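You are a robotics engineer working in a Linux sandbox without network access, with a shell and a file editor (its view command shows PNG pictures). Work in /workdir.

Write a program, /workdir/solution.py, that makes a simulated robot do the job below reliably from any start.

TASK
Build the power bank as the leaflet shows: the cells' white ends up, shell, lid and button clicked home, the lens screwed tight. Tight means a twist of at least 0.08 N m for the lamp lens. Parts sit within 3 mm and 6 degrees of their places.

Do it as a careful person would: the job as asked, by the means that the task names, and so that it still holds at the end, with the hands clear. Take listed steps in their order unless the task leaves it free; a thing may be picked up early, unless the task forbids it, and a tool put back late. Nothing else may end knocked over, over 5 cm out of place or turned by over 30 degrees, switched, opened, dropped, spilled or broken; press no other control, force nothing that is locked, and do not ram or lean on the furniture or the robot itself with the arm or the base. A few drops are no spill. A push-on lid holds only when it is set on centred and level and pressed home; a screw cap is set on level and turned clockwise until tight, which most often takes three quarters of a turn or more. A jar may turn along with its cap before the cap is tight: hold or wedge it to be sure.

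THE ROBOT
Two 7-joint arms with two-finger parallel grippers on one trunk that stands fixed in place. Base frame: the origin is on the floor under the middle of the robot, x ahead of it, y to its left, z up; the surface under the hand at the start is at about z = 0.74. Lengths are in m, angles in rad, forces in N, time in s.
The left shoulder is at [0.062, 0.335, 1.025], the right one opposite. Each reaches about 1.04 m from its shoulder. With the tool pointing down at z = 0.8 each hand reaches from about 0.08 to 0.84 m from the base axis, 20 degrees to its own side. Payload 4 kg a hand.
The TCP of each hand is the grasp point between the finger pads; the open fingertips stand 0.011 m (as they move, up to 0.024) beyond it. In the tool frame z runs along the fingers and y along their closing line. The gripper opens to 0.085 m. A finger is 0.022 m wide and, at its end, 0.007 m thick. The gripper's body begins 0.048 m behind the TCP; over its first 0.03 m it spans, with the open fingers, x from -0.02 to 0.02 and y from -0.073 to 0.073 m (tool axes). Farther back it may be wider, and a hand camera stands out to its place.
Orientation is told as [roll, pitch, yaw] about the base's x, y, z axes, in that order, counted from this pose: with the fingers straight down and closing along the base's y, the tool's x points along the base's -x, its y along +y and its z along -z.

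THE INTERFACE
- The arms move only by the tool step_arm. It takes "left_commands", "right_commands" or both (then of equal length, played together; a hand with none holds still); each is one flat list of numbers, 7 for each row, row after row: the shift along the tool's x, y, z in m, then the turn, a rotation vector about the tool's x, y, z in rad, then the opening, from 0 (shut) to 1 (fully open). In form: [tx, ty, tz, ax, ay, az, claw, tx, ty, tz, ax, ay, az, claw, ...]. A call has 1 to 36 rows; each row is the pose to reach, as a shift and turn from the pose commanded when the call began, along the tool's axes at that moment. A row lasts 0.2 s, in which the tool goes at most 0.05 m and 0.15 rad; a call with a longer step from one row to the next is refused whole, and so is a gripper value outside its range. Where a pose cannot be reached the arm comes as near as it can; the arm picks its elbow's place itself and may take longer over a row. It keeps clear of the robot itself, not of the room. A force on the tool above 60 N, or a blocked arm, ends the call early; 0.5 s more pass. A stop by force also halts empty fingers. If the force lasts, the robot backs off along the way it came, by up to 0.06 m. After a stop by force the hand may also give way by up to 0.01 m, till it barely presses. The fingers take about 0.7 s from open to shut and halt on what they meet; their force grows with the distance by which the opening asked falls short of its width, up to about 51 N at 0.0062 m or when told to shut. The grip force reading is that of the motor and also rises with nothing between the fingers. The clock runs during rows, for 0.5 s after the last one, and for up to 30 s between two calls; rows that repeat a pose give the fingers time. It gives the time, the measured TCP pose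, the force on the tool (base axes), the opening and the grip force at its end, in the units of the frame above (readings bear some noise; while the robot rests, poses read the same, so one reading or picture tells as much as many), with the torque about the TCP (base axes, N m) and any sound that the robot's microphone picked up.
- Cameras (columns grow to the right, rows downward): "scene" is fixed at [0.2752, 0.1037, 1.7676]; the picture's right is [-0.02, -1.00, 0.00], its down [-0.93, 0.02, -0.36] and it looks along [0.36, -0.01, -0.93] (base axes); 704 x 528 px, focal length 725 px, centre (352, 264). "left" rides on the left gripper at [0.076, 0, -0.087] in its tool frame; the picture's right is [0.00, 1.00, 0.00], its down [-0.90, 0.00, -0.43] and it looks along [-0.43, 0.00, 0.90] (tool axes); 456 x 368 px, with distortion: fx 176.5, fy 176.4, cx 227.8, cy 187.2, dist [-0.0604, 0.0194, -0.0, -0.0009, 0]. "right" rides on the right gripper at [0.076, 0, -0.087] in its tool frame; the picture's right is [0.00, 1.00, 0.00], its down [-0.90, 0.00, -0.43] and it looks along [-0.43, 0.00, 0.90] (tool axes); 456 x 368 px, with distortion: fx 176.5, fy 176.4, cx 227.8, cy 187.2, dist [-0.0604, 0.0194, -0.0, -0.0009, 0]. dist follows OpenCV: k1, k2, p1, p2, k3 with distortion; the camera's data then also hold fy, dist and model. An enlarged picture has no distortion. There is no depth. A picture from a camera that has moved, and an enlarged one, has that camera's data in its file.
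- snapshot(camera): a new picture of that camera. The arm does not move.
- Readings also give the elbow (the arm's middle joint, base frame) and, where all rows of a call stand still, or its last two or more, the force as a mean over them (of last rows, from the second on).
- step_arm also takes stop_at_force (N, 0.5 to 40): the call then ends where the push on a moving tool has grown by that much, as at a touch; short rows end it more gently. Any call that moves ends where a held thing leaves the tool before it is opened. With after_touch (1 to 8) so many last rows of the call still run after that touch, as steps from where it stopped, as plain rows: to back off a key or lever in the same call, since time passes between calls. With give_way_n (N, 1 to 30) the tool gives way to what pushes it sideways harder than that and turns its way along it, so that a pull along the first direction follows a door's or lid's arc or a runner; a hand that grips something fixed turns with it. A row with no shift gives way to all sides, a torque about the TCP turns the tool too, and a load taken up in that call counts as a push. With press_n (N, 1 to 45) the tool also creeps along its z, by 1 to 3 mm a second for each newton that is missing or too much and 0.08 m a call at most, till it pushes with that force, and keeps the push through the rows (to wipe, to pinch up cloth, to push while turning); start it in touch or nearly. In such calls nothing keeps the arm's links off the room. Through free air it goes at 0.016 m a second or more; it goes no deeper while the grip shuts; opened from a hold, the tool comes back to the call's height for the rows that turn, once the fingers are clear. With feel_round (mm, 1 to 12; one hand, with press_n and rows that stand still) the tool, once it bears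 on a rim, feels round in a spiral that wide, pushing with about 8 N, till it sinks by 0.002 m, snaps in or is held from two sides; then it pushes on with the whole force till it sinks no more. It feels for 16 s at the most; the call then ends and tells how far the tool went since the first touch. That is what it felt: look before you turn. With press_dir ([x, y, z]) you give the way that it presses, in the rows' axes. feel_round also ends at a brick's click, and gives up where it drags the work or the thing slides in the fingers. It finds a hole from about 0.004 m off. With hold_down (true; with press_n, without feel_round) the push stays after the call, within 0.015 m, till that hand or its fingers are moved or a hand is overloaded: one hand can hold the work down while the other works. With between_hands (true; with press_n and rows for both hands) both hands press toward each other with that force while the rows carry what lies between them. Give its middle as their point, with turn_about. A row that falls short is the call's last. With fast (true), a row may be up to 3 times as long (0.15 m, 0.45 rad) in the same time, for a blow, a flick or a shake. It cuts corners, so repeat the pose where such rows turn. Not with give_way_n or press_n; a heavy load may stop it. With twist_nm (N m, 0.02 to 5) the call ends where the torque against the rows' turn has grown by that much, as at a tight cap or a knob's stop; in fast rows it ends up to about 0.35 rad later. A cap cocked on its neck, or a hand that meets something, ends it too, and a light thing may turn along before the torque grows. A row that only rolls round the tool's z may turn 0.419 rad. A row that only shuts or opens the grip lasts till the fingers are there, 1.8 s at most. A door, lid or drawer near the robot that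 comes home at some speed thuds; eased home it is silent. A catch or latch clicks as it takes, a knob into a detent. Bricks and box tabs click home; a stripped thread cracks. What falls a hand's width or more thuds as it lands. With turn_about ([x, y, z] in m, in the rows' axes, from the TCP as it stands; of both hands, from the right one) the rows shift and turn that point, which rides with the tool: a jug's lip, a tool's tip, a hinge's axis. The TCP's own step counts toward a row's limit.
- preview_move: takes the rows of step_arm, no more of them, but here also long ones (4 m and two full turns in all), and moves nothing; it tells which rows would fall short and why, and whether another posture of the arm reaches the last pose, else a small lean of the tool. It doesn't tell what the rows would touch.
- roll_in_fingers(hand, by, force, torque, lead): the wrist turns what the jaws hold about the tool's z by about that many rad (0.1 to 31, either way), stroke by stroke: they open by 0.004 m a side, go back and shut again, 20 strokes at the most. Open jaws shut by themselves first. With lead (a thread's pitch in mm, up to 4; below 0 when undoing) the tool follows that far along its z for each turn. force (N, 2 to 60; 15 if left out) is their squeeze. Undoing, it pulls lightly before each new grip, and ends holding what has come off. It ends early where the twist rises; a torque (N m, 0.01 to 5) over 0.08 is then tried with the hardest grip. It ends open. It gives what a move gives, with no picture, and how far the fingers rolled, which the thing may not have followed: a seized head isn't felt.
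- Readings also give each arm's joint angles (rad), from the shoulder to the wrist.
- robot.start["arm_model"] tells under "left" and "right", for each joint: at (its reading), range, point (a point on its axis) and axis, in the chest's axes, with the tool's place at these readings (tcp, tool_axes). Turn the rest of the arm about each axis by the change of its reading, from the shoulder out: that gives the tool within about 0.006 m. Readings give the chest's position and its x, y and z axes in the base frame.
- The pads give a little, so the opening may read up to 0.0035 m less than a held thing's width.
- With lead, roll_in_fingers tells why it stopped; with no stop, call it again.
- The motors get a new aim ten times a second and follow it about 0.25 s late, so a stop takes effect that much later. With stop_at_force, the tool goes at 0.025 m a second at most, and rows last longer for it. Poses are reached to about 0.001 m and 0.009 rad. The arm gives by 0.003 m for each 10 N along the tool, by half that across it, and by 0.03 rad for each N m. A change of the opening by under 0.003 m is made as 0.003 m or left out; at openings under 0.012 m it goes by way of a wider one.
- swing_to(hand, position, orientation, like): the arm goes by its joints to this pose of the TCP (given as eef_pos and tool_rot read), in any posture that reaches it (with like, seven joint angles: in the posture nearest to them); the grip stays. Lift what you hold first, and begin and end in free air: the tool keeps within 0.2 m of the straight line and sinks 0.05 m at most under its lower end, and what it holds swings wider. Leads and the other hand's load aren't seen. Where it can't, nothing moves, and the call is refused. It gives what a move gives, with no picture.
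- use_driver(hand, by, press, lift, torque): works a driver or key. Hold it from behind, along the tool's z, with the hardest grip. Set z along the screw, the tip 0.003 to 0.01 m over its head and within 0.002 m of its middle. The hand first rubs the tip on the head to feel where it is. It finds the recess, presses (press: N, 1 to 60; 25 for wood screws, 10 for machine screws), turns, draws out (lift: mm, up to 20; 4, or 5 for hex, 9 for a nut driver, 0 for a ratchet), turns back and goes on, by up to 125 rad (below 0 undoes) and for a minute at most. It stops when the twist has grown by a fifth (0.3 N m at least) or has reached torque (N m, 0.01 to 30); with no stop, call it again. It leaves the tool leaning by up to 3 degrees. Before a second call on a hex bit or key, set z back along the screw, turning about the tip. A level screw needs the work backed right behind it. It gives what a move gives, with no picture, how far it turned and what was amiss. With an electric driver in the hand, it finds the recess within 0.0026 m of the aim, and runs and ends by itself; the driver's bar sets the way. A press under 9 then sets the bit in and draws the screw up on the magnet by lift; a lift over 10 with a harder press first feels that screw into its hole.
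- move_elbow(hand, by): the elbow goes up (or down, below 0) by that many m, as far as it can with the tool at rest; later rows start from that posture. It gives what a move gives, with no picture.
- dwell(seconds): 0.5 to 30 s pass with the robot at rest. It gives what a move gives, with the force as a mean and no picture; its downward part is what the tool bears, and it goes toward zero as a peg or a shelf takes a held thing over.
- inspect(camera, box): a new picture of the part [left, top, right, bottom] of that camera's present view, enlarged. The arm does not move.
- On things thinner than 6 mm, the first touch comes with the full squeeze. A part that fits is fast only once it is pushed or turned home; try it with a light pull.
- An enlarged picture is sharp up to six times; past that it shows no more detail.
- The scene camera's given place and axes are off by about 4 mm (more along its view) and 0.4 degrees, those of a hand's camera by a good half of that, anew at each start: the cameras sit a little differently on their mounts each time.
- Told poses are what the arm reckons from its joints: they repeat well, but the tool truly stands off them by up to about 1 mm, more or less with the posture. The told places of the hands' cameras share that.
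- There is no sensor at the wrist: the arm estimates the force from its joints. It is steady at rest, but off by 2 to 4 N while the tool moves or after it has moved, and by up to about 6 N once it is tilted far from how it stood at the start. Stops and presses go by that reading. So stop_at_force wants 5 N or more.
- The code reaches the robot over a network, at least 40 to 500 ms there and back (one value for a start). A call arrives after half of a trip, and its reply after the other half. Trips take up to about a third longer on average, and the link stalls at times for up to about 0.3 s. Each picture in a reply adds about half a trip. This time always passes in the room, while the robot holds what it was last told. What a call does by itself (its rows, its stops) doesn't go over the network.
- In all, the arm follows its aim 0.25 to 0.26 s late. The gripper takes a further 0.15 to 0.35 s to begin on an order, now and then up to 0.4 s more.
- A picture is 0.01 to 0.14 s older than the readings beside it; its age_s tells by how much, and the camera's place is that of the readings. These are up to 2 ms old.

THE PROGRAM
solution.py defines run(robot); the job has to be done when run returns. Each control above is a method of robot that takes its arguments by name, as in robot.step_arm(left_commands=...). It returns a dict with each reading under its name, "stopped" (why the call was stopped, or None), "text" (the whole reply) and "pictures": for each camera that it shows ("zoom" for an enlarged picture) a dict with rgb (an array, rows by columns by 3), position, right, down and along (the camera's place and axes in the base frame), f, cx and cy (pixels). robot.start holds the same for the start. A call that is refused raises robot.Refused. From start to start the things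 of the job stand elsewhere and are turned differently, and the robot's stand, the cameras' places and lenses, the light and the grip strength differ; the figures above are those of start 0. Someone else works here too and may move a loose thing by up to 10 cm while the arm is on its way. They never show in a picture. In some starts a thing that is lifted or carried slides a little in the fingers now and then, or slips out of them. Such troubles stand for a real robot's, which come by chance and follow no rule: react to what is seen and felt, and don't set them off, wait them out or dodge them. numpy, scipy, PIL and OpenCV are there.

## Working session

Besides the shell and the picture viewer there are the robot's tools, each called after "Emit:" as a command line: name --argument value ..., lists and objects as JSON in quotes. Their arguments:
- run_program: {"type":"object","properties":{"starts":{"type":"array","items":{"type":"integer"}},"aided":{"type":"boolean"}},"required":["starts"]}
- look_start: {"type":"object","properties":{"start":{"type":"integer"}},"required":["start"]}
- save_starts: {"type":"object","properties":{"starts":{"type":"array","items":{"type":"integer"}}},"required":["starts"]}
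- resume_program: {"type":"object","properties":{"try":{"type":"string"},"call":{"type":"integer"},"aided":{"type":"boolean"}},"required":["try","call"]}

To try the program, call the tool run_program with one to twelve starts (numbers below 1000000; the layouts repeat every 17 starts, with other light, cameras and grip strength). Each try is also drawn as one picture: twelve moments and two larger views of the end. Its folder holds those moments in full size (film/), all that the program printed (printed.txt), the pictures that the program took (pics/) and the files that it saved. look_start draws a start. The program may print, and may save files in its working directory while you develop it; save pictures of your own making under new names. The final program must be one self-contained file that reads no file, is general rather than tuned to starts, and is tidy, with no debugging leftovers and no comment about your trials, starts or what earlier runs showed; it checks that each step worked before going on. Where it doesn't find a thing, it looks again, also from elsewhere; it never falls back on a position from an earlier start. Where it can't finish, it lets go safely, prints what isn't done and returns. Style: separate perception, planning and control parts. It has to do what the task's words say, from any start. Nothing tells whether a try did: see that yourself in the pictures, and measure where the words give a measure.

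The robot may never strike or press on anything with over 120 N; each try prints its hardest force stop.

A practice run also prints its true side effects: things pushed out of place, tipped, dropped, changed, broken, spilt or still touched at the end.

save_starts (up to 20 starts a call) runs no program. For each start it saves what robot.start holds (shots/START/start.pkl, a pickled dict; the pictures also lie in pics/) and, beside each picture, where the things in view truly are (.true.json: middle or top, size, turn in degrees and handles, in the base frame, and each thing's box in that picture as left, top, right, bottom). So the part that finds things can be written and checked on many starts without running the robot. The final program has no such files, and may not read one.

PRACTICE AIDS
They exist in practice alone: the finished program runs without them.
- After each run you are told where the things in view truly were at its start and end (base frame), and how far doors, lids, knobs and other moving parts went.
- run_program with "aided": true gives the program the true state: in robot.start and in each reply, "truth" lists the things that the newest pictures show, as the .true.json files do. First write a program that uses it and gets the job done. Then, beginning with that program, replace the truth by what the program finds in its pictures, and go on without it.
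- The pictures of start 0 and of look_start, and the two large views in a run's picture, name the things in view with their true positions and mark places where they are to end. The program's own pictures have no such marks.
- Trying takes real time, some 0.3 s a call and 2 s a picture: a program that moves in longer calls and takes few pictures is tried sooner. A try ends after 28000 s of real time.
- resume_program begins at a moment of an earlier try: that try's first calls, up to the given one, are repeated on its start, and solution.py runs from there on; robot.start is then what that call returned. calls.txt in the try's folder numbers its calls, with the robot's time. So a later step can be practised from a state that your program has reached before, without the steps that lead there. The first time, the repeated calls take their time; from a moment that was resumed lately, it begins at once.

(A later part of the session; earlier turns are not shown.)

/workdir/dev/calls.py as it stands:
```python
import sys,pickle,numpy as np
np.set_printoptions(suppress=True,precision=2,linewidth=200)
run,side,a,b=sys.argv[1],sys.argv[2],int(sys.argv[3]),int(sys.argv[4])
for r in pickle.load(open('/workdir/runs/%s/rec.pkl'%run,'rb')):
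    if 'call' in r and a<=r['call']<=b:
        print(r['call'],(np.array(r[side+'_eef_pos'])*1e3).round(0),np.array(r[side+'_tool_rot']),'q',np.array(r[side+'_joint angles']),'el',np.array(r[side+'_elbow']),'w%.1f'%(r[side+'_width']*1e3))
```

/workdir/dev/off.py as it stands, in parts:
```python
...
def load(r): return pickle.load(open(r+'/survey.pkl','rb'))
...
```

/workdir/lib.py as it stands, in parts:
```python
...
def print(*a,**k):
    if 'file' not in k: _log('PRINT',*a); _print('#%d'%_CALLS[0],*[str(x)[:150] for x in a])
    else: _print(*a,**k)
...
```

```bash
cd /workdir && cat dev/trace.py dev/flip.py dev/show.py dev/off.py tmp/tr.sh build.py
```

```text
# ---- dev tracing hooks
import pickle as _pk, time as _time, os as _os, sys as _sys, traceback as _tb
np.set_printoptions(suppress=True,precision=1,linewidth=200,legacy='1.25')
_LOG=open('trace.txt','w'); _N=[0]; _T=[0.0]; _TRUTH={}; _CALLS=[0]; _REC=[]; _ELB=[9.]; _MAT=[0.]
def _log(*a): print('%4d %5.0f'%(_CALLS[0],_T[0]),*a,file=_LOG,flush=True)
_print=print
def print(*a,**k):
    if 'file' not in k: _log('PRINT',*a); _print('#%d'%_CALLS[0],*[str(x)[:150] for x in a])
    else: _print(*a,**k)
class _Spy:
    def __init__(s,r): s.r=r; s.start=r.start; s.Refused=r.Refused
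    def __getattr__(s,n):
        f=getattr(s.r,n)
        def g(**k):
            r=f(**k); _CALLS[0]+=1; _T[0]=r.get('time',_T[0]); s.last=r
            if 'truth' in r: _TRUTH['now']=r['truth']
            t=r.get('text','')
            if r.get('stopped') or 'heard' in t: _log('    reply',n,(r.get('stopped') or '')[:170],[l for l in t.split('\n') if 'heard' in l])
            if 'press_n' in k:
                sd='left' if 'left_commands' in k else 'right'; _log('  press',k['press_n'],np.array(r[sd+'_eef_pos'])*1e3,'F',np.array(r[sd+'_force']),'w%.1f'%(r[sd+'_width']*1e3))
            if 'right_elbow' in r: _REC.append(dict(call=_CALLS[0],**{x:r[x] for x in r if x.startswith(('left_','right_'))})); _ELB[0]=min(_ELB[0],r['right_elbow'][1])
            if n=='dwell': _log('    dwell')
            if n=='roll_in_fingers': _log('    rolled',r.get('fingers rolled'),r.get('strokes'),r.get('left_eef_pos'),r.get('right_eef_pos'))
            return r
        return g
def _save(view,parts,bodies,tag,**extra):
    _N[0]+=1
    _REC.append(dict(n=_N[0],tag=tag,jpg=cv2.imencode('.png',view.rgb.astype(np.uint8))[1],f=view.focal,c=view.centre,camera=view.camera,tool=view.tool,fingers=view.fingers,parts=[(p.kind.name,p.pose) for p in parts],bodies=bodies,truth=_TRUTH.get('now'),**extra))
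    return '<%d>'%_N[0]
def _err(p):
    ts=[t for t in _TRUTH.get('now') or [] if p.kind.name in t['name'] and (p.kind is not CELL or 'lith' in t['name'])]
    if not ts: return ''
    t=min(ts,key=lambda t:np.linalg.norm(p.middle-t['centre'])); return 'err%s tilt %s'%((p.middle-t['centre'])*1e3,t['tilt'])
def _d(p): return '%s %s t%.0f'%(p.kind.name,p.middle*1e3,angle_between(p.pose[:3,2],Z)/DEG)
_U=np.r_[[MM]*3,[DEG]*3]
_identify=identify
def identify(view,bench,kinds,point,bodies):
    p=_identify(view,bench,kinds,point,bodies)
    s=refine(view,[p],_U*1e-3,bodies,reaches=(3,3,3)).support if p else 0
    _log('  identify',_save(view,[p] if p else [],bodies,'identify',kinds=[k.name for k in kinds],point=point,mat=bench.mat),*((_d(p),'s%.2f'%s,_err(p)) if p else ('none',[k.name for k in kinds],point*1e3))); return p
_masks=colour_masks
def colour_masks(view,bench):
    _log('  sweep',_save(view,bench.things(),[view.fingers],'sweep',mat=bench.mat)); return _masks(view,bench)
_fit_held=fit_held
def fit_held(view,guess):
    f=_fit_held(view,guess); T=inverse(view.tool); a=T@guess.pose; b=T@aligned(f.parts[0],guess.pose)
    _log('  held',_save(view,f.parts,[view.fingers],'held',guess=guess.pose),guess.kind.name,'s%.2f'%f.support,(apply(b,guess.kind.middle)-apply(a,guess.kind.middle))*1e3,turn_vector(b[:3,:3]@a[:3,:3].T)/DEG,_err(f.parts[0])); return f
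_cb=Scout.check_built
def check_built(self,part):
    global polish
    keep=polish; got=[]
    def spy(view,p,spread,bodies,*a): got.append((view,bodies)); return keep(view,p,spread,bodies,*a)
    polish=spy
    try: f=_cb(self,part)
    finally: polish=keep
    _log('  built',_save(got[0][0],f.parts,got[0][1],'built',guess=part.pose),part.kind.name,'s%.2f e%.0f'%(f.support,f.extent),difference(part.pose,f.pose)/_U,_err(f.parts[0])); return f
Scout.check_built=check_built
def _wrap(cls,name,after):
    f=getattr(cls,name)
    def g(self,*a,**k):
        t0=_time.process_time(); r=f(self,*a,**k); m=after(self,r,_time.process_time()-t0,*a,**k)
        if m: _log(*m)
        return r
    setattr(cls,name,g)
_tl=lambda T:round(angle_between(T[:3,2],-Z)/DEG)
_wrap(Planner,'next_leg',lambda s,l,dt,parts,seat:('LEG',_d(l.part),l.side,'w%.0f'%(l.grip.width*1e3),'%d>%d'%(_tl(l.tool),_tl(l.goal@l.grip.tool)),'seat' if l.to_seat else apply(l.goal,l.part.kind.middle)*1e3,'c%.1f %.1fs'%(l.cost,dt)) if l else('NO LEG',))
_wrap(Arm,'feel_to',lambda s,r,dt,goal,**k:('  feel',r,s.side[0],'left',(s.pose[:3,3]-goal[:3,3])*1e3,'F',np.array(s.robot.last[s.side+'_force']),'w%.1f'%(s.width*1e3),'q',s.joints))
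_wrap(Builder,'take',lambda s,r,dt,leg:('  took w%.1f'%(s.robot.arm.width*1e3),))
_wrap(Builder,'install',lambda s,r,dt,seat:('INSTALLED',seat.kind.name))
_wrap(Scout,'examine',lambda s,r,dt,p:('  examined',_d(p),p.told_apart))
_wrap(Robot,'set_up',lambda s,r,dt:_MAT.__setitem__(0,s.bench.mat[1,3]))
_wrap(Arm,'swing',lambda s,r,dt,g:('  swing',s.side,s.joints))
_wrap(Arm,'calibrate',lambda s,r,dt:('cal',difference(CAMERA_MOUNT,s.mount)/_U))
_run=run
def run(robot):
    try: _run(_Spy(robot))
    except Exception: _log(_tb.format_exc()); _print(_tb.format_exc()[-900:])
    finally: _pk.dump(_REC,open('rec.pkl','wb')); _print('calls',_CALLS[0],'sim %.0f cpu %.0f elbow-wall %.2f'%(_T[0],_time.process_time(),_ELB[0]-_MAT[0]+.61))
def flipped(p):
    mid={COVER:5.5,BOARD:0.8,LID:9.6,LENS:7.2}[p.kind]*MM*Z
    return p.pose@make_pose(2*mid,turn(np.pi*X))
def _run(robot):
    R=Robot(robot); R.set_up(); B=Builder(R); S=B.scout; S.survey(Scout.FIRST_STATIONS)
    for kind in (COVER,LID,BOARD,LENS):
        try:
            p=S.find(kind)[0]
            R.go_and_look(p.middle,0.2,np.pi,15*DEG); S.check(p)
            p.pose=flipped(p)
            leg=R.planner.righting_leg(p)
            if leg is None: print('no leg',kind.name); continue
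            _log('RIGHT',kind.name,leg.side,leg.grip.width,_tl(leg.tool),_tl(leg.goal@leg.grip.tool))
            R.use(leg.side).opening=leg.grip.opening
            R.travel(leg.tool@make_pose(-Planner.HOVER*Z)); B.take(leg); B.set_down(leg,leg.goal,unseen=True)
            q=R.bench.loose.pop(); pt=np.r_[q.middle[:2],MAT_TOP]
            for k,(h,bearing) in enumerate(((0.3,180),(0.2,60),(0.2,-60),(0.2,180))):
                if R.go_and_look(pt,h,bearing*DEG,20*DEG):
                    v=R.arm.look_at(pt,0.13 if k==0 else 0.08); _log('  view',_save(v,[],R.bench.bodies(v),'flip '+kind.name,mat=R.bench.mat,point=pt))
            t=[t for t in _TRUTH['now'] if kind.name in t['name']][0]; print(kind.name,pt,t['centre'],t['yaw'],t['tilt'],t['foot_top_z'])
            R.bench.fixtures.append(Part(Kind('x',box(70,70,0,35),[]),make_pose([*t['centre'][:2],MAT_TOP])))
        except Trouble as e: print(kind.name,e); B.let_go(R.arm.width+8*MM)
    R.park()
import sys; sys.path.insert(0,'/workdir/dev')
from off import *
# show.py [ncols scale] RUN:n,n RUN:n
a=sys.argv[1:]; nc,sc=3,1
if ':' not in a[0]: nc,sc,a=int(a[0]),float(a[1]),a[2:]
show([(x.split(':')[0],int(n)) for x in a for n in x.split(':')[1].split(',')],nc,sc)
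# offline helpers
import sys,pickle,glob,time; sys.path.insert(0,'/workdir')
from lib import *
import lib
from PIL import Image
np.set_printoptions(suppress=True,precision=2,linewidth=170,legacy='1.25')
RUNS=sorted(glob.glob('/workdir/runs/01[12]_*'),key=lambda r:int(r.split('start')[1]))
def load(r): return pickle.load(open(r+'/survey.pkl','rb'))
def mk(p,mount=CAMERA_MOUNT,gains=(1,1,1)): return View(p['pic'],p['pose']@mount,p['pose'],p['w'],gains)
def draw(view,parts,scale=1,bodies=None):
    im=cv2.resize(view.rgb.astype(np.uint8),None,fx=scale,fy=scale,interpolation=cv2.INTER_CUBIC)
    if parts:
        m=visible_outline(view,parts,[view.fingers] if bodies is None else bodies)
        for p in view.project(m.points): cv2.circle(im,tuple(np.round(((p+.5)*scale-.5)*16).astype(int)),14,(255,0,255),-1,cv2.LINE_AA,4)
    return im
def label(im,text):
    im=np.ascontiguousarray(im); cv2.putText(im,text,(3,14),0,.5,(0,0,0),3); cv2.putText(im,text,(3,14),0,.5,(255,255,0),1); return im
def sheet(ims,nc,out='/workdir/tmp/a.png',sc=1):
    ims=[cv2.resize(i,None,fx=sc,fy=sc,interpolation=cv2.INTER_AREA) for i in ims]
    w=max(i.shape[1] for i in ims); h=max(i.shape[0] for i in ims)
    W=Image.new('RGB',(w*nc,h*((len(ims)+nc-1)//nc)))
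    for k,i in enumerate(ims): W.paste(Image.fromarray(i),((k%nc)*w,(k//nc)*h))
    W.save(out)
U6=np.r_[[MM]*3,[DEG]*3]
KINDS={k.name:k for k in (HOLDER,CELL,COVER,BOARD,SHELL,LID,LENS,BUTTON,STAND)}
_RC={}
def rec(run):
    if run not in _RC: _RC[run]={r['n']:r for r in pickle.load(open(glob.glob('/workdir/runs/'+run+'/rec.pkl')[0],'rb')) if 'n' in r}
    return _RC[run]
def rview(r):
    v=View(dict(rgb=cv2.imdecode(r['jpg'],1),f=r['f'],cx=r['c'][0]+.5,cy=r['c'][1]+.5),r['camera'],r['tool'],0.05,np.ones(3)); v.fingers=r['fingers']
    bodies=[v.fingers]+list(r['bodies'][1:])
    return v,[Part(KINDS[k],p) for k,p in r['parts']],bodies
def show(items,nc=3,sc=1,out='/workdir/tmp/a.png'):
    ims=[]
    for run,n in items:
        r=rec(run)[n]; v,p,b=rview(r); ims.append(label(draw(v,[q for q in p if q.kind.patches],1,b),'%s %d %s'%(run,n,r['tag'])))
    sheet(ims,nc,out,sc)
#!/bin/bash
# tr.sh RUN from to  (call numbers)
awk -v a=$2 -v b=$3 '$1>=a && $1<=b' /workdir/runs/$1/trace.txt | grep -v ' sweep <' | sed 's/; the commanded pose is now the measured one//; s/  */ /g' | cut -c1-150
import sys,glob
parts=[open(f).read().strip('\n') for f in sorted(glob.glob('/workdir/src/*.py'))]
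parts+=[open(f).read().strip('\n') for f in sys.argv[1:]]
text='\n\n\n'.join(parts)+'\n'
compile(text,'solution.py','exec')
open('/workdir/solution.py','w').write(text)
open('/workdir/lib.py','w').write(text)
print(len(text.splitlines()),'lines')
```

```bash
cd /workdir && python3 build.py && cat runs/017_start10/trace.txt | grep -E 'view|PRINT|RIGHT' | cut -c1-170; cat runs/017_start13/trace.txt | grep -E 'view|PRINT|RIGHT' | cut -c1-170
```

```text
1736 lines
  38    58 RIGHT cover left 0.049 60 58
  53   101   view <20>
  56   110   view <21>
  58   115   view <22>
  60   120   view <23>
  60   120 PRINT cover [0.7 0.2 0.7] [0.65, 0.205, 0.755] 112.0 180 [0.746, 0.764]
  63   125 RIGHT lid left 0.056 45 58
  77   160   view <25>
  82   171   view <26>
  84   176   view <27>
  87   185   view <28>
  87   185 PRINT lid [ 0.4 -0.2  0.7] [0.427, -0.15, 0.75] 46.0 180 [0.74, 0.761]
  90   190 PRINT no leg board
  93   195 RIGHT lens left 0.027600000000000003 30 58
  99   213 PRINT lens the fingers did not get hold of the lens
  39    58 RIGHT cover right 0.077 30 58
  59   110   view <21>
  61   115   view <22>
  63   121   view <23>
  66   130   view <24>
  66   130 PRINT cover [ 0.4 -0.   0.7] [0.393, -0.001, 0.764] -157.0 90 [0.74, 0.789]
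  69   135 RIGHT lid right 0.056 15 58
  85   176   view <26>
  88   185   view <27>
  90   190   view <28>
  92   195   view <29>
  92   195 PRINT lid [0.7 0.2 0.7] [0.698, 0.232, 0.756] -180.0 0 [0.746, 0.767]
  97   206 PRINT no leg board
  99   210 PRINT no leg lens
```

```bash
cd /workdir && python3 dev/show.py 4 0.85 017_start10:20,21,22,23,25,26,27,28 017_start13:21,22,23,24
```

```text
(no output)
```

View /workdir/tmp/a.png

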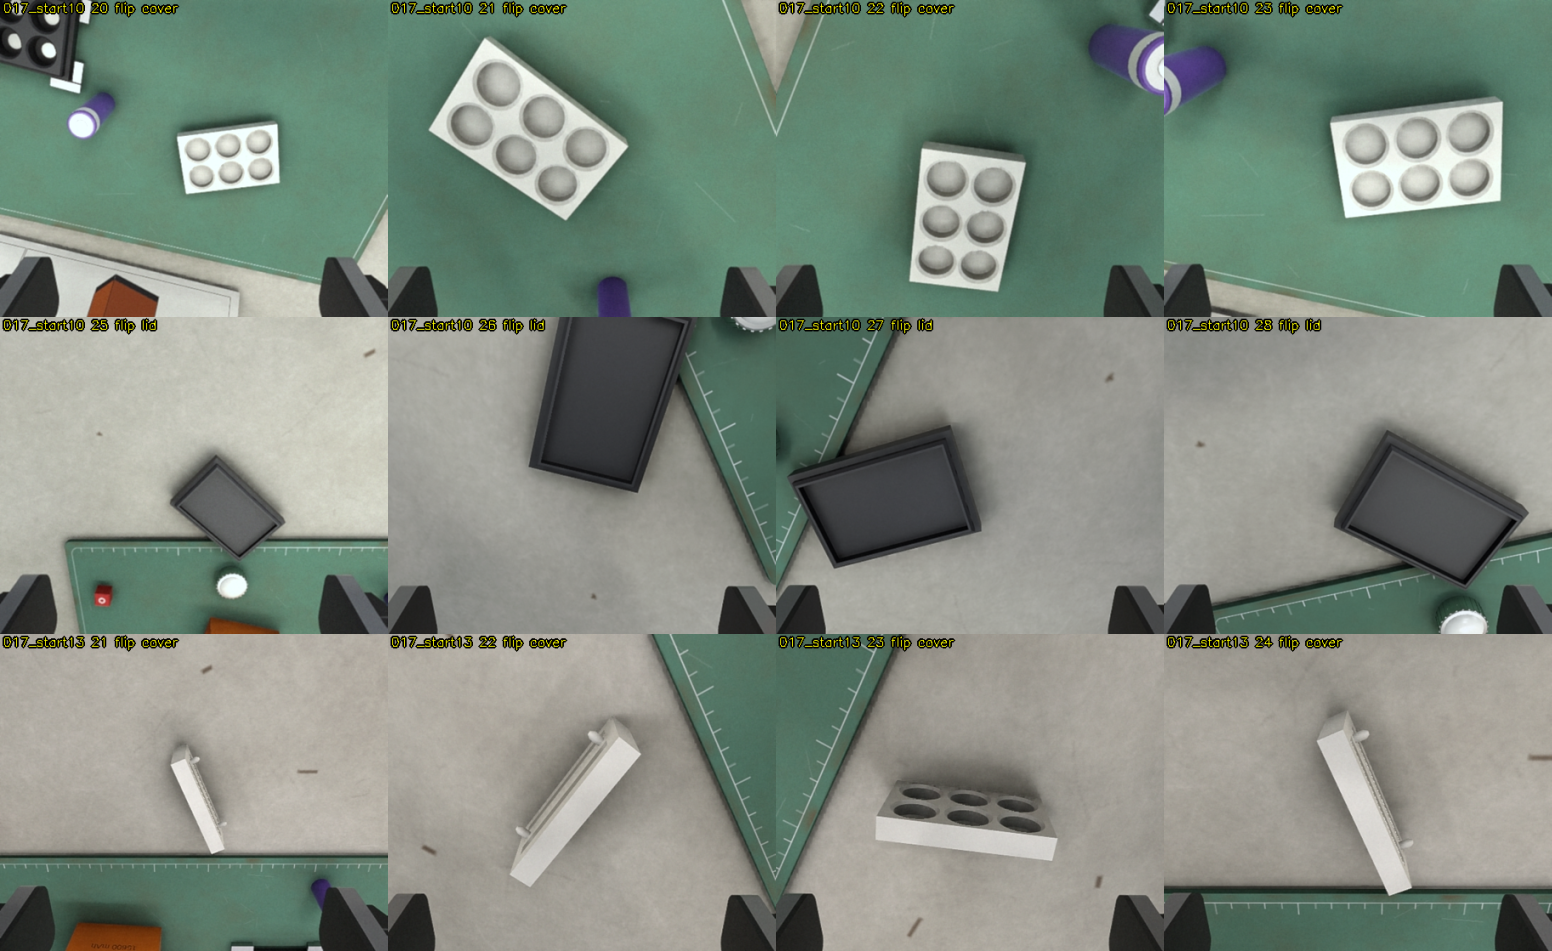

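```bash
cd /workdir && python3 build.py dev/trace.py
```

```text
1816 lines
```

Emit:
run_program --starts '[35,37,38,41,43,44,46,47]' --aided true

```text
start 35: the program ran to its end; ended at 992 s after 421 calls; force stops 0; side effects: none; picture: runs/018_start35/film.png
truly, at the start (base frame, m): lithium cell middle [0.606, 0.177, 0.778], turned 77.0 degrees; lithium cell middle [0.587, 0.121, 0.778], turned 165.0 degrees; lithium cell middle [0.5, 0.356, 0.772], turned 136.0 degrees; lithium cell middle [0.731, 0.006, 0.778], turned -134.0 degrees; lithium cell middle [0.747, 0.095, 0.778], turned 179.0 degrees; lithium cell middle [0.695, 0.339, 0.778], turned 107.0 degrees; contact cover middle [0.769, 0.199, 0.755], turned 44.0 degrees; charging board middle [0.735, -0.08, 0.759], turned -90.0 degrees; power bank shell middle [0.615, -0.085, 0.783], turned -94.0 degrees; power bank lid middle [0.744, -0.215, 0.756], turned 168.0 degrees; power button middle [0.532, -0.259, 0.747], turned 67.0 degrees; lamp lens middle [0.553, 0.064, 0.755], turned -152.0 degrees; cell holder middle [0.645, 0.08, 0.756], turned -90.0 degrees; green work mat middle [0.66, 0.08, 0.747], turned -90.0 degrees; mini computer middle [0.542, 0.697, 0.774], turned -90.0 degrees
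truly, at the end (base frame, m): lithium cell middle [0.657, 0.056, 0.783], turned -4.0 degrees; lithium cell middle [0.634, 0.08, 0.783], turned -165.0 degrees; lithium cell middle [0.657, 0.08, 0.783], turned 106.0 degrees; lithium cell middle [0.634, 0.055, 0.783], turned -59.0 degrees; lithium cell middle [0.657, 0.103, 0.783], turned 107.0 degrees; lithium cell middle [0.634, 0.104, 0.783], turned 57.0 degrees; contact cover middle [0.646, 0.08, 0.818], turned -90.0 degrees; charging board middle [0.646, 0.08, 0.825], turned -90.0 degrees; power bank shell middle [0.645, 0.08, 0.795], turned -90.0 degrees; power bank lid middle [0.645, 0.08, 0.838], turned -90.0 degrees; power button middle [0.645, 0.053, 0.844], turned 179.0 degrees; lamp lens middle [0.645, 0.103, 0.852], turned -164.0 degrees; white plug middle [0.427, 0.669, 0.751], turned -90.0 degrees; mini computer middle [0.542, 0.697, 0.774], turned -90.0 degrees
#46 cell: the left arm did not get to its goal
#52 cell: the left arm did not get to its goal
#113 cell: stopped in row 5 (left hand): the held thing left the tool; the commanded pose is now the measured one
calls 421 sim 992 cpu 70 elbow-wall 0.17

start 37: the program ran to its end; ended at 943 s after 416 calls; force stops 0; side effects: none; picture: runs/018_start37/film.png
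truly, at the start (base frame, m): lithium cell middle [0.463, 0.356, 0.778], turned -161.0 degrees; lithium cell middle [0.53, 0.448, 0.778], turned -130.0 degrees; lithium cell middle [0.532, 0.191, 0.778], turned -20.0 degrees; lithium cell middle [0.706, 0.095, 0.778], turned -45.0 degrees; lithium cell middle [0.667, 0.251, 0.778], turned 96.0 degrees; lithium cell middle [0.706, 0.383, 0.778], turned 11.0 degrees; contact cover middle [0.732, 0.274, 0.755], turned 83.0 degrees; charging board middle [0.685, -0.03, 0.759], turned -90.0 degrees; power bank shell middle [0.565, -0.08, 0.774], turned 135.0 degrees; power bank lid middle [0.719, -0.167, 0.756], turned -166.0 degrees; power button middle [0.45, -0.138, 0.749], turned -113.0 degrees; lamp lens middle [0.606, -0.211, 0.752], turned 45.0 degrees; cell holder middle [0.595, 0.13, 0.756], turned -90.0 degrees; green work mat middle [0.61, 0.13, 0.747], turned -90.0 degrees
truly, at the end (base frame, m): lithium cell middle [0.584, 0.13, 0.783], turned -160.0 degrees; lithium cell middle [0.585, 0.107, 0.783], turned -101.0 degrees; lithium cell middle [0.585, 0.154, 0.783], turned -51.0 degrees; lithium cell middle [0.608, 0.13, 0.783], turned 95.0 degrees; lithium cell middle [0.607, 0.107, 0.783], turned -79.0 degrees; contact cover middle [0.596, 0.13, 0.818], turned -90.0 degrees; charging board middle [0.596, 0.131, 0.825], turned -90.0 degrees; power bank shell middle [0.596, 0.13, 0.795], turned -90.0 degrees; power bank lid middle [0.596, 0.13, 0.838], turned -90.0 degrees; power button middle [0.596, 0.103, 0.844], turned -180.0 degrees; lamp lens middle [0.596, 0.153, 0.852], turned 92.0 degrees; mini computer middle [0.492, 0.747, 0.774], turned -90.0 degrees; white plug middle [0.377, 0.719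, 0.751], turned -90.0 degrees; white lead middle [0.283, 0.765, 0.749]; white plug middle [0.377, 0.811, 0.751], turned -90.0 degrees
calls 416 sim 942 cpu 43 elbow-wall 0.14

start 38: the program ran to its end; ended at 484 s after 251 calls; force stops 0; side effects: none; picture: runs/018_start38/film.png
truly, at the start (base frame, m): lithium cell middle [0.546, -0.153, 0.778], turned 162.0 degrees; lithium cell middle [0.576, 0.231, 0.778], turned 134.0 degrees; lithium cell middle [0.576, 0.016, 0.778], turned -45.0 degrees; lithium cell middle [0.719, -0.105, 0.778], turned 100.0 degrees; lithium cell middle [0.684, 0.09, 0.778], turned 14.0 degrees; lithium cell middle [0.666, 0.266, 0.778], turned 144.0 degrees; contact cover middle [0.753, 0.06, 0.755], turned 167.0 degrees; charging board middle [0.735, -0.18, 0.759], turned -90.0 degrees; power bank shell middle [0.624, -0.134, 0.774], turned -82.0 degrees; power bank lid middle [0.731, -0.346, 0.756], turned -118.0 degrees; power button middle [0.542, -0.366, 0.747], turned -167.0 degrees; lamp lens middle [0.582, -0.317, 0.755], turned 116.0 degrees; cell holder middle [0.645, -0.02, 0.756], turned -90.0 degrees; green work mat middle [0.66, -0.02, 0.747], turned -90.0 degrees; power bank leaflet middle [0.925, -0.006, 0.873], turned -90.0 degrees
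truly, at the end (base frame, m): lithium cell middle [0.657, -0.02, 0.783], turned 177.0 degrees; lithium cell middle [0.657, 0.003, 0.783], turned 60.0 degrees; lithium cell middle [0.634, 0.003, 0.783], turned -61.0 degrees; lithium cell middle [0.657, -0.045, 0.783], turned 173.0 degrees; lithium cell middle [0.634, -0.021, 0.783], turned 42.0 degrees; lithium cell middle [0.634, -0.045, 0.783], turned -172.0 degrees; contact cover middle [0.597, 0.045, 0.759], turned -118.0 degrees; charging board middle [0.735, -0.18, 0.759], turned -90.0 degrees; power bank shell middle [0.624, -0.134, 0.774], turned -82.0 degrees; power bank lid middle [0.731, -0.346, 0.756], turned -118.0 degrees; power button middle [0.542, -0.366, 0.747], turned -167.0 degrees; lamp lens middle [0.582, -0.317, 0.755], turned 116.0 degrees; mini computer middle [0.542, 0.597, 0.774], turned -90.0 degrees; brown work mat middle [0.43, 0.825, 0.747], turned -90.0 degrees
#194 cover: stopped in row 8 (right hand): the held thing left the tool; the commanded pose is now the measured one
#249 Stopped: the cover could not be built in. Not done: cover, board, shell, lid, lens, button.
calls 251 sim 484 cpu 50 elbow-wall 0.27

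start 41: the program ran to its end; ended at 895 s after 399 calls; force stops 0; side effects: none; picture: runs/018_start41/film.png
truly, at the start (base frame, m): lithium cell middle [0.558, 0.18, 0.778], turned -74.0 degrees; lithium cell middle [0.516, 0.259, 0.778], turned 58.0 degrees; lithium cell middle [0.561, 0.07, 0.778], turned 37.0 degrees; lithium cell middle [0.71, 0.027, 0.778], turned 155.0 degrees; lithium cell middle [0.681, 0.145, 0.778], turned -104.0 degrees; lithium cell middle [0.709, 0.219, 0.778], turned 55.0 degrees; contact cover middle [0.784, 0.125, 0.755], turned -94.0 degrees; charging board middle [0.735, -0.18, 0.759], turned -90.0 degrees; power bank shell middle [0.619, -0.126, 0.774], turned 109.0 degrees; power bank lid middle [0.514, -0.178, 0.756], turned 155.0 degrees; power button middle [0.47, -0.326, 0.747], turned 111.0 degrees; lamp lens middle [0.78, -0.316, 0.755], turned -166.0 degrees; cell holder middle [0.645, -0.02, 0.756], turned -90.0 degrees; green work mat middle [0.66, -0.02, 0.747], turned -90.0 degrees; white plug middle [0.427, 0.569, 0.751], turned -90.0 degrees; mini computer middle [0.542, 0.597, 0.774], turned -90.0 degrees
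truly, at the end (base frame, m): lithium cell middle [0.657, -0.043, 0.783], turned -30.0 degrees; lithium cell middle [0.635, -0.019, 0.783], turned 70.0 degrees; lithium cell middle [0.635, 0.005, 0.783], turned 24.0 degrees; lithium cell middle [0.658, -0.02, 0.783], turned -117.0 degrees; lithium cell middle [0.658, 0.004, 0.783], turned -19.0 degrees; contact cover middle [0.646, -0.019, 0.818], turned -90.0 degrees; charging board middle [0.646, -0.02, 0.825], turned -90.0 degrees; power bank shell middle [0.646, -0.019, 0.795], turned 90.0 degrees; power bank lid middle [0.646, -0.019, 0.838], turned -90.0 degrees; power button middle [0.646, -0.046, 0.844], turned 90.0 degrees; lamp lens middle [0.646, 0.004, 0.852], turned -136.0 degrees; white plug middle [0.427, 0.569, 0.751], turned -90.0 degrees; mini computer middle [0.542, 0.597, 0.774], turned -90.0 degrees; white plug middle [0.427, 0.661, 0.751], turned -90.0 degrees; white lead middle [0.333, 0.615, 0.749]; brown work mat middle [0.43, 0.825, 0.747], turned -90.0 degrees
calls 399 sim 894 cpu 43 elbow-wall 0.24

start 43: the program ran to its end; ended at 782 s after 358 calls; force stops 0; side effects: none; picture: runs/018_start43/film.png
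truly, at the start (base frame, m): lithium cell middle [0.483, 0.202, 0.778], turned -15.0 degrees; lithium cell middle [0.524, 0.38, 0.778], turned 31.0 degrees; lithium cell middle [0.526, 0.131, 0.778], turned -171.0 degrees; lithium cell middle [0.627, 0.23, 0.778], turned 70.0 degrees; lithium cell middle [0.582, 0.218, 0.778], turned -170.0 degrees; lithium cell middle [0.706, 0.345, 0.778], turned 105.0 degrees; contact cover middle [0.677, 0.114, 0.755], turned 86.0 degrees; charging board middle [0.685, -0.08, 0.759], turned -90.0 degrees; power bank shell middle [0.598, -0.061, 0.774], turned 36.0 degrees; power bank lid middle [0.655, -0.229, 0.756], turned 46.0 degrees; power button middle [0.38, -0.132, 0.747], turned 79.0 degrees; lamp lens middle [0.499, -0.099, 0.755], turned 135.0 degrees; cell holder middle [0.595, 0.08, 0.756], turned -90.0 degrees; green work mat middle [0.61, 0.08, 0.747], turned -90.0 degrees
truly, at the end (base frame, m): lithium cell middle [0.584, 0.08, 0.783], turned -2.0 degrees; lithium cell middle [0.585, 0.056, 0.783], turned 76.0 degrees; lithium cell middle [0.584, 0.104, 0.783], turned 173.0 degrees; lithium cell middle [0.607, 0.056, 0.783], turned -5.0 degrees; lithium cell middle [0.607, 0.08, 0.783], turned 176.0 degrees; lithium cell middle [0.608, 0.104, 0.783], turned 15.0 degrees; contact cover middle [0.596, 0.08, 0.818], turned -90.0 degrees; charging board middle [0.596, 0.08, 0.825], turned -90.0 degrees; power bank shell middle [0.596, 0.08, 0.795], turned -90.0 degrees; power bank lid middle [0.596, 0.08, 0.838], turned -90.0 degrees; power button middle [0.596, 0.053, 0.844], turned 90.0 degrees; lamp lens middle [0.596, 0.103, 0.852], turned 152.0 degrees; mini computer middle [0.492, 0.697, 0.774],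 turned -90.0 degrees; white plug middle [0.377, 0.669, 0.751], turned -90.0 degrees
calls 358 sim 782 cpu 34 elbow-wall 0.18

start 44: the program ran to its end; ended at 1224 s after 511 calls; force stops 0; side effects: none; picture: runs/018_start44/film.png
truly, at the start (base frame, m): lithium cell middle [0.523, 0.015, 0.778], turned -88.0 degrees; lithium cell middle [0.5, 0.085, 0.778], turned -101.0 degrees; lithium cell middle [0.451, 0.196, 0.772], turned 30.0 degrees; lithium cell middle [0.704, -0.054, 0.778], turned 8.0 degrees; lithium cell middle [0.636, 0.098, 0.778], turned 3.0 degrees; lithium cell middle [0.563, 0.392, 0.749], turned -180.0 degrees; contact cover middle [0.694, 0.126, 0.755], turned 93.0 degrees; charging board middle [0.685, -0.13, 0.759], turned -90.0 degrees; power bank shell middle [0.598, -0.139, 0.774], turned -15.0 degrees; power bank lid middle [0.525, -0.057, 0.756], turned 179.0 degrees; power button middle [0.515, -0.267, 0.753], turned -95.0 degrees; lamp lens middle [0.5, -0.145, 0.755], turned -67.0 degrees; cell holder middle [0.595, 0.03, 0.756], turned -90.0 degrees; green work mat middle [0.61, 0.03, 0.747], turned -90.0 degrees
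truly, at the end (base frame, m): lithium cell middle [0.608, 0.007, 0.783], turned -41.0 degrees; lithium cell middle [0.584, 0.031, 0.783], turned -70.0 degrees; lithium cell middle [0.607, 0.031, 0.783], turned 13.0 degrees; lithium cell middle [0.584, 0.006, 0.783], turned 27.0 degrees; lithium cell middle [0.607, 0.054, 0.783], turned -58.0 degrees; lithium cell middle [0.583, 0.054, 0.783], turned -168.0 degrees; contact cover middle [0.596, 0.031, 0.818], turned 90.0 degrees; charging board middle [0.596, 0.031, 0.825], turned -90.0 degrees; power bank shell middle [0.596, 0.03, 0.795], turned 90.0 degrees; power bank lid middle [0.596, 0.03, 0.838], turned -90.0 degrees; power button middle [0.596, 0.003, 0.844], turned -90.0 degrees; lamp lens middle [0.595, 0.053, 0.852], turned -50.0 degrees; mini computer middle [0.492, 0.647, 0.774], turned -90.0 degrees; white plug middle [0.377, 0.619, 0.751], turned -90.0 degrees
#107 cell: the fingers did not get hold of the cell
#159 cell: stopped in row 4 (left hand): the held thing left the tool; the commanded pose is now the measured one
#426 lid: the fingers did not get hold of the lid
calls 511 sim 1224 cpu 83 elbow-wall 0.21

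start 46: the program ran to its end; ended at 851 s after 426 calls; force stops 0; side effects: none; picture: runs/018_start46/film.png
truly, at the start (base frame, m): lithium cell middle [0.541, -0.002, 0.778], turned -18.0 degrees; lithium cell middle [0.541, 0.282, 0.778], turned -13.0 degrees; lithium cell middle [0.554, 0.063, 0.778], turned 146.0 degrees; lithium cell middle [0.747, 0.134, 0.778], turned -54.0 degrees; lithium cell middle [0.8, -0.013, 0.778], turned -123.0 degrees; lithium cell middle [0.624, 0.351, 0.778], turned 83.0 degrees; contact cover middle [0.706, 0.265, 0.755], turned -65.0 degrees; charging board middle [0.735, -0.08, 0.759], turned -90.0 degrees; power bank shell middle [0.616, -0.044, 0.774], turned 36.0 degrees; power bank lid middle [0.764, -0.251, 0.756], turned -84.0 degrees; power button middle [0.483, -0.128, 0.747], turned 59.0 degrees; lamp lens middle [0.498, -0.07, 0.752], turned -42.0 degrees; cell holder middle [0.645, 0.08, 0.756], turned -90.0 degrees; green work mat middle [0.66, 0.08, 0.747], turned -90.0 degrees
truly, at the end (base frame, m): lithium cell middle [0.634, 0.079, 0.783], turned 10.0 degrees; lithium cell middle [0.657, 0.055, 0.783], turned -103.0 degrees; lithium cell middle [0.657, 0.079, 0.783], turned 144.0 degrees; lithium cell middle [0.657, 0.103, 0.783], turned -99.0 degrees; lithium cell middle [0.634, 0.056, 0.783], turned 127.0 degrees; contact cover middle [0.646, 0.079, 0.818], turned -90.0 degrees; charging board middle [0.646, 0.079, 0.825], turned -90.0 degrees; power bank shell middle [0.646, 0.079, 0.795], turned -90.0 degrees; power bank lid middle [0.646, 0.079, 0.838], turned -90.0 degrees; power button middle [0.645, 0.052, 0.844], turned 89.0 degrees; lamp lens middle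 [0.646, 0.102, 0.852], turned -62.0 degrees; white plug middle [0.427, 0.669, 0.751], turned -90.0 degrees; mini computer middle [0.542, 0.697, 0.774], turned -90.0 degrees; white lead middle [0.334, 0.715, 0.749]; white plug middle [0.427, 0.761, 0.751], turned -90.0 degrees
#355 lens: the fingers did not get hold of the lens
calls 426 sim 851 cpu 51 elbow-wall 0.19

start 47: the program ran to its end; ended at 836 s after 398 calls; force stops 0; side effects: none; picture: runs/018_start47/film.png
truly, at the start (base frame, m): lithium cell middle [0.491, 0.112, 0.778], turned -79.0 degrees; lithium cell middle [0.487, 0.338, 0.778], turned -4.0 degrees; lithium cell middle [0.499, 0.282, 0.778], turned -32.0 degrees; lithium cell middle [0.739, -0.026, 0.778], turned -148.0 degrees; lithium cell middle [0.68, 0.131, 0.778], turned 11.0 degrees; lithium cell middle [0.646, 0.361, 0.778], turned -17.0 degrees; contact cover middle [0.629, 0.228, 0.755], turned 167.0 degrees; charging board middle [0.685, -0.08, 0.759], turned -90.0 degrees; power bank shell middle [0.565, -0.085, 0.783], turned -94.0 degrees; power bank lid middle [0.704, -0.23, 0.756], turned -98.0 degrees; power button middle [0.433, -0.196, 0.747], turned 24.0 degrees; lamp lens middle [0.582, -0.239, 0.755], turned 85.0 degrees; cell holder middle [0.595, 0.08, 0.756], turned -90.0 degrees; green work mat middle [0.61, 0.08, 0.747], turned -90.0 degrees
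truly, at the end (base frame, m): lithium cell middle [0.607, 0.056, 0.783], turned -143.0 degrees; lithium cell middle [0.584, 0.08, 0.783], turned -7.0 degrees; lithium cell middle [0.607, 0.104, 0.783], turned -123.0 degrees; lithium cell middle [0.584, 0.104, 0.783], turned -133.0 degrees; lithium cell middle [0.607, 0.08, 0.783], turned -4.0 degrees; lithium cell middle [0.584, 0.056, 0.783], turned 29.0 degrees; contact cover middle [0.595, 0.08, 0.818], turned 90.0 degrees; charging board middle [0.595, 0.079, 0.825], turned -90.0 degrees; power bank shell middle [0.595, 0.08, 0.795], turned -90.0 degrees; power bank lid middle [0.595, 0.08, 0.838], turned -90.0 degrees; power button middle [0.595, 0.053, 0.844], turned -1.0 degrees; lamp lens middle [0.595, 0.103, 0.852], turned 102.0 degrees; mini computer middle [0.492, 0.697, 0.774], turned -90.0 degrees; white plug middle [0.377, 0.669, 0.751], turned -90.0 degrees; white lead middle [0.283, 0.715, 0.749]
#227 cover: stopped in row 5 (left hand): the held thing left the tool; the commanded pose is now the measured one
#371 button: stopped in row 7 (right hand): the held thing left the tool; the commanded pose is now the measured one
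calls 398 sim 836 cpu 56 elbow-wall 0.19
```

```bash
cd /workdir && tmp/tr.sh 018_start38 186 215; echo; tmp/tr.sh 018_start35 36 56; echo; tmp/tr.sh 018_start44 100 112; echo;  tmp/tr.sh 018_start44 418 432; echo; tmp/tr.sh 018_start46 348 362
```

```text
 186 365 dwell
 187 365 identify <62> cover [558.6 132.3 755.1] t0 s1.00 err[0.6 1.3 0.1] tilt 0
 190 371 feel True r left [ 0. 0.1 -0.1] F [1.7 0.1 0.5] w60.9 q [ 0.8 1.2 0.1 0.8 -0.1 1.2 0.1]
 193 376 dwell
 193 376 took w48.9
 194 378 reply step_arm stopped in row 8 (right hand): the held thing left the tool ['heard: thud']
 194 378 PRINT cover: stopped in row 8 (right hand): the held thing left the tool
 199 387 identify <65> cover [597. 45.6 759.5] t9 s0.84 err[-0. 0.6 0.5] tilt 9
 199 387 LEG cover [597. 45.6 759.5] t9 right w77 24>15 [557.8 132. 755. ] c3.9 0.8s
 201 393 identify <66> cover [603.7 41.7 757.4] t0 s0.54 err[ 6.7 -3.3 -1.6] tilt 9
 202 393 LEG cover [603.7 41.7 757.4] t0 right w77 30>30 [557.8 132. 755. ] c4.0 0.9s
 204 397 identify <68> none ['cover'] [603.7 41.7 757.4]
 207 401 identify <70> cover [597.2 45.8 759.5] t10 s0.90 err[0.2 0.8 0.5] tilt 9
 207 401 LEG cover [597.2 45.8 759.5] t10 right w77 25>15 [557.8 132. 755. ] c3.9 0.9s
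 209 406 identify <71> cover [604.6 42. 756.9] t0 s0.55 err[ 7.6 -3. -2.1] tilt 9
 210 406 LEG cover [604.6 42. 756.9] t0 right w77 30>30 [557.8 132. 755. ] c4.0 1.5s
 212 411 identify <73> none ['cover'] [604.6 42. 756.9]
 215 415 identify <75> cover [596.9 45.9 759.6] t10 s0.90 err[-0.1 0.9 0.6] tilt 9
 215 415 LEG cover [596.9 45.9 759.6] t10 right w77 25>15 [557.8 132. 755. ] c3.9 1.0s

 37 67 identify <20> cell [500.3 356.4 772.2] t0 s0.92 err[0.3 0.4 0.2] tilt 0
 40 74 feel True l left [ 0.1 -0.4 0.1] F [ 0.5 -0.5 2. ] w30.0 q [ 0.2 0.6 0.3 1.8 -0.3 0.7 0.3]
 42 78 took w18.4
 44 83 dwell
 46 88 dwell
 46 88 PRINT cell: the left arm did not get to its goal
 49 96 feel True l left [0.2 0.2 1.8] F [ 0.8 -0.2 3.2] w18.4 q [ 0.2 0.6 0.3 1.8 -0.3 0.7 0.3]
 52 102 PRINT cell: the left arm did not get to its goal
 54 106 LEG cell [500.3 356.4 772.2] t0 left w18 0>0 seat c0.0 1.2s
 56 110 identify <22> cell [496.7 356.4 772.1] t0 s0.96 err[-0.3 -0.6 0.1] tilt 0

 100 212 LEG cell [510.2 61.5 778.5] t0 left w18 0>0 seat c0.0 1.1s
 102 216 identify <37> cell [510.1 61.3 778.3] t0 s0.97 err[0.1 0.3 0.3] tilt 0
 105 223 feel True l left [-0.9 0.1 0.3] F [ 0.9 -0.7 0.7] w30.7 q [ 0.7 0.7 0.2 1.5 -0.2 0.9 0.1]
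 107 227 reply step_arm stopped in row 5 (left hand): the held thing left the tool []
 107 227 PRINT cell: the fingers did not get hold of the cell

 419 970 LEG lid [560.6 181.3 756.4] t0 left w56 0>0 seat c0.0 0.1s
 421 973 identify <128> lid [561.3 181.2 756.8] t0 s0.94 err[0.3 0.2 0.8] tilt 0
 424 980 feel True l left [ 0.4 -0.1 -0.4] F [0.7 0.3 0.7] w67.8 q [ 0.5 0.8 0.4 1.6 -0.4 0.8 0.1]
 426 984 reply step_arm stopped in row 5 (left hand): the held thing left the tool []
 426 984 PRINT lid: the fingers did not get hold of the lid
 432 996 identify <131> lid [562.1 181.5 757.1] t0 s0.77 err[1.1 0.5 1.1] tilt 0

 348 647 dwell
 349 649 INSTALLED lid
 349 649 LEG lens [497. -69.7 751. ] t8 left w28 8>0 seat c0.6 0.2s
 351 655 identify <97> lens [498.4 -70.6 751.8] t6 s0.56 err[ 0.4 -0.6 -0.2] tilt 14
 354 660 feel True l left [ 0.5 -0.1 -0. ] F [-0.2 -1.2 1.3] w40.0 q [ 0.9 0.9 0.4 1.4 -0.5 0.8 -0.6]
 355 662 PRINT lens: the fingers did not get hold of the lens
 361 673 identify <100> lens [409.4 -77.1 749.1] t0 s0.84 err[ 0.4 -0.1 0.1] tilt 0
 361 673 LEG lens [409.4 -77.1 749.1] t0 left w28 0>0 seat c0.0 0.1s
```

```bash
cd /workdir && python3 dev/calls.py 018_start35 left 41 53; sed -n 42,48p runs/018_start35/calls.txt | cut -c1-200; python3 dev/show.py 4 0.85 018_start38:65,66,68,70 018_start46:97,100 018_start44:131 018_start35:21
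```

```text
41 [500. 356. 818.] [-0.   -0.    3.13] q [ 0.15  0.62  0.31  1.85 -0.27  0.72  0.32] el [0.3  0.3  1.37] w18.4
42 [500. 356. 838.] [-0.   -0.    3.13] q [ 0.18  0.59  0.35  1.83 -0.27  0.77  0.32] el [0.29 0.29 1.37] w18.4
43 [601. 112. 888.] [0.   0.01 2.62] q [ 0.48  0.78  0.21  1.23 -0.17  1.15  0.26] el [0.32 0.2  1.32] w18.4
44 [601. 112. 888.] [0.   0.01 2.62] q [ 0.48  0.78  0.21  1.23 -0.17  1.15  0.26] el [0.32 0.2  1.32] w18.4
45 [498. 358. 871.] [-0.01 -0.01  3.13] q [ 0.18  0.53  0.36  1.8  -0.23  0.87  0.29] el [0.27 0.3  1.39] w18.4
46 [498. 358. 871.] [-0.01 -0.01  3.13] q [ 0.18  0.53  0.36  1.8  -0.23  0.87  0.29] el [0.27 0.3  1.39] w18.4
47 [500. 357. 877.] [ 0.   -0.    3.14] q [ 0.18  0.52  0.35  1.79 -0.22  0.88  0.28] el [0.27 0.3  1.39] w18.4
48 [500. 357. 837.] [-0.   -0.    3.13] q [ 0.18  0.59  0.35  1.83 -0.27  0.77  0.32] el [0.29 0.29 1.37] w18.4
49 [500. 357. 817.] [ 0.   -0.01  3.13] q [ 0.15  0.62  0.33  1.84 -0.29  0.72  0.34] el [0.31 0.3  1.36] w18.4
50 [500. 357. 817.] [ 0.   -0.01  3.13] q [ 0.15  0.62  0.33  1.85 -0.29  0.72  0.34] el [0.3  0.3  1.36] w18.4
51 [500. 357. 817.] [ 0.   -0.01  3.13] q [ 0.15  0.62  0.33  1.85 -0.29  0.72  0.34] el [0.3  0.3  1.36] w30.0
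52 [500. 357. 872.] [ 0.   -0.01  3.13] q [ 0.18  0.53  0.36  1.79 -0.23  0.87  0.29] el [0.27 0.3  1.39] w30.0
53 [500. 357. 872.] [ 0.   -0.01  3.13] q [ 0.18  0.53  0.36  1.79 -0.23  0.87  0.29] el [0.27 0.3  1.39] w38.1
42 77.6 s step_arm
43 81.5 s step_arm
44 82.8 s dwell
45 86.5 s step_arm
46 87.9 s dwell
47 90.8 s step_arm
48 92.9 s step_arm
```

View /workdir/tmp/a.png

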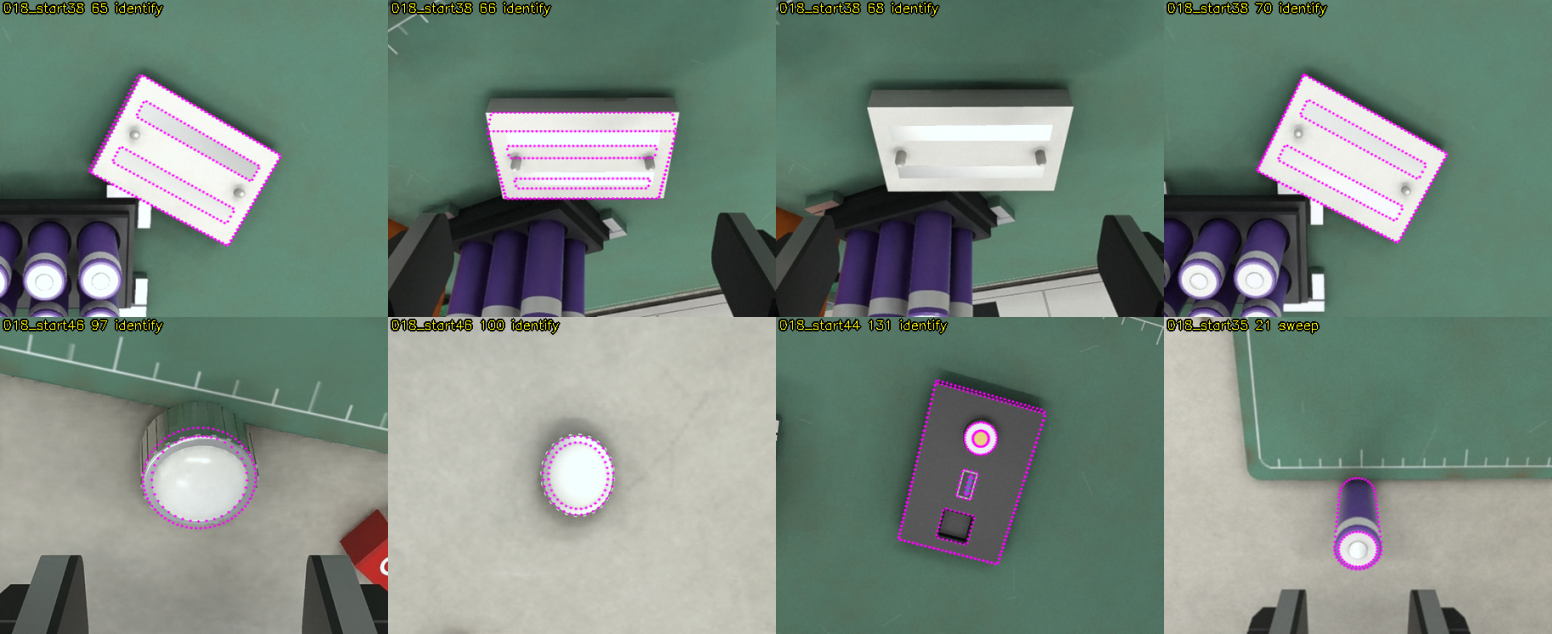

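```bash
cd /workdir && cat > tmp/dw.py <<'E'
import pickle,glob,numpy as np
np.set_printoptions(suppress=True,precision=1,linewidth=170)
mv=[]
for run in sorted(glob.glob('runs/018_*')):
    R={r['call']:r for r in pickle.load(open(run+'/rec.pkl','rb')) if 'call' in r}
    for l in open(run+'/calls.txt'):
        w=l.split()
        if w and w[-1]=='dwell':
            n=int(w[0])
            if n in R and n-1 in R:
                mv.append(max(np.linalg.norm(np.array(R[n][s+'_eef_pos'])-R[n-1][s+'_eef_pos']) for s in('left','right'))*1e3)
mv=np.array(mv); print(len(mv),np.percentile(mv,[50,90,99,100]))
R={r['call']:r for r in pickle.load(open('runs/018_start35/rec.pkl','rb')) if 'call' in r}
for n in range(40,50): print(n,np.array(R[n]['left_eef_pos'])*1e3,R[n]['left_tool_rot'])
E
python3 tmp/dw.py; ls runs/018_start35; grep -n "did not get to" runs/01[5-8]*/trace.txt | cut -c1-120
```

```text
294 [0.1 0.2 0.4 0.7]
40 [500.2 356.3 817.6] [-0.003, -0.004, 3.135]
41 [500.3 356.2 817.9] [-0.003, -0.002, 3.135]
42 [500.5 356.5 837.5] [-0.003, -0.002, 3.135]
43 [600.9 111.7 887.9] [0.003, 0.009, 2.616]
44 [600.9 111.7 887.9] [0.003, 0.009, 2.616]
45 [497.5 358.2 870.7] [-0.005, -0.01, 3.131]
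46 [497.6 358.2 870.8] [-0.005, -0.01, 3.131]
47 [500.2 356.7 877. ] [0.002, -0.003, 3.14]
48 [500.5 356.8 837.2] [-0.004, -0.001, 3.133]
49 [500.3 356.9 817.3] [0.002, -0.005, 3.133]
calls.txt
film
film.png
pics
printed.txt
rec.pkl
solution.py
trace.txt
runs/016_start8/trace.txt:35:  58   106 PRINT cell: the left arm did not get to its goal
runs/016_start8/trace.txt:41:  69   129 PRINT cell: the left arm did not get to its goal
runs/016_start8/trace.txt:51:  84   156 PRINT cell: the left arm did not get to its goal
runs/016_start8/trace.txt:57:  95   178 PRINT cell: the left arm did not get to its goal
runs/018_start35/trace.txt:32:  46    88 PRINT cell: the left arm did not get to its goal
runs/018_start35/trace.txt:34:  52   102 PRINT cell: the left arm did not get to its goal
```

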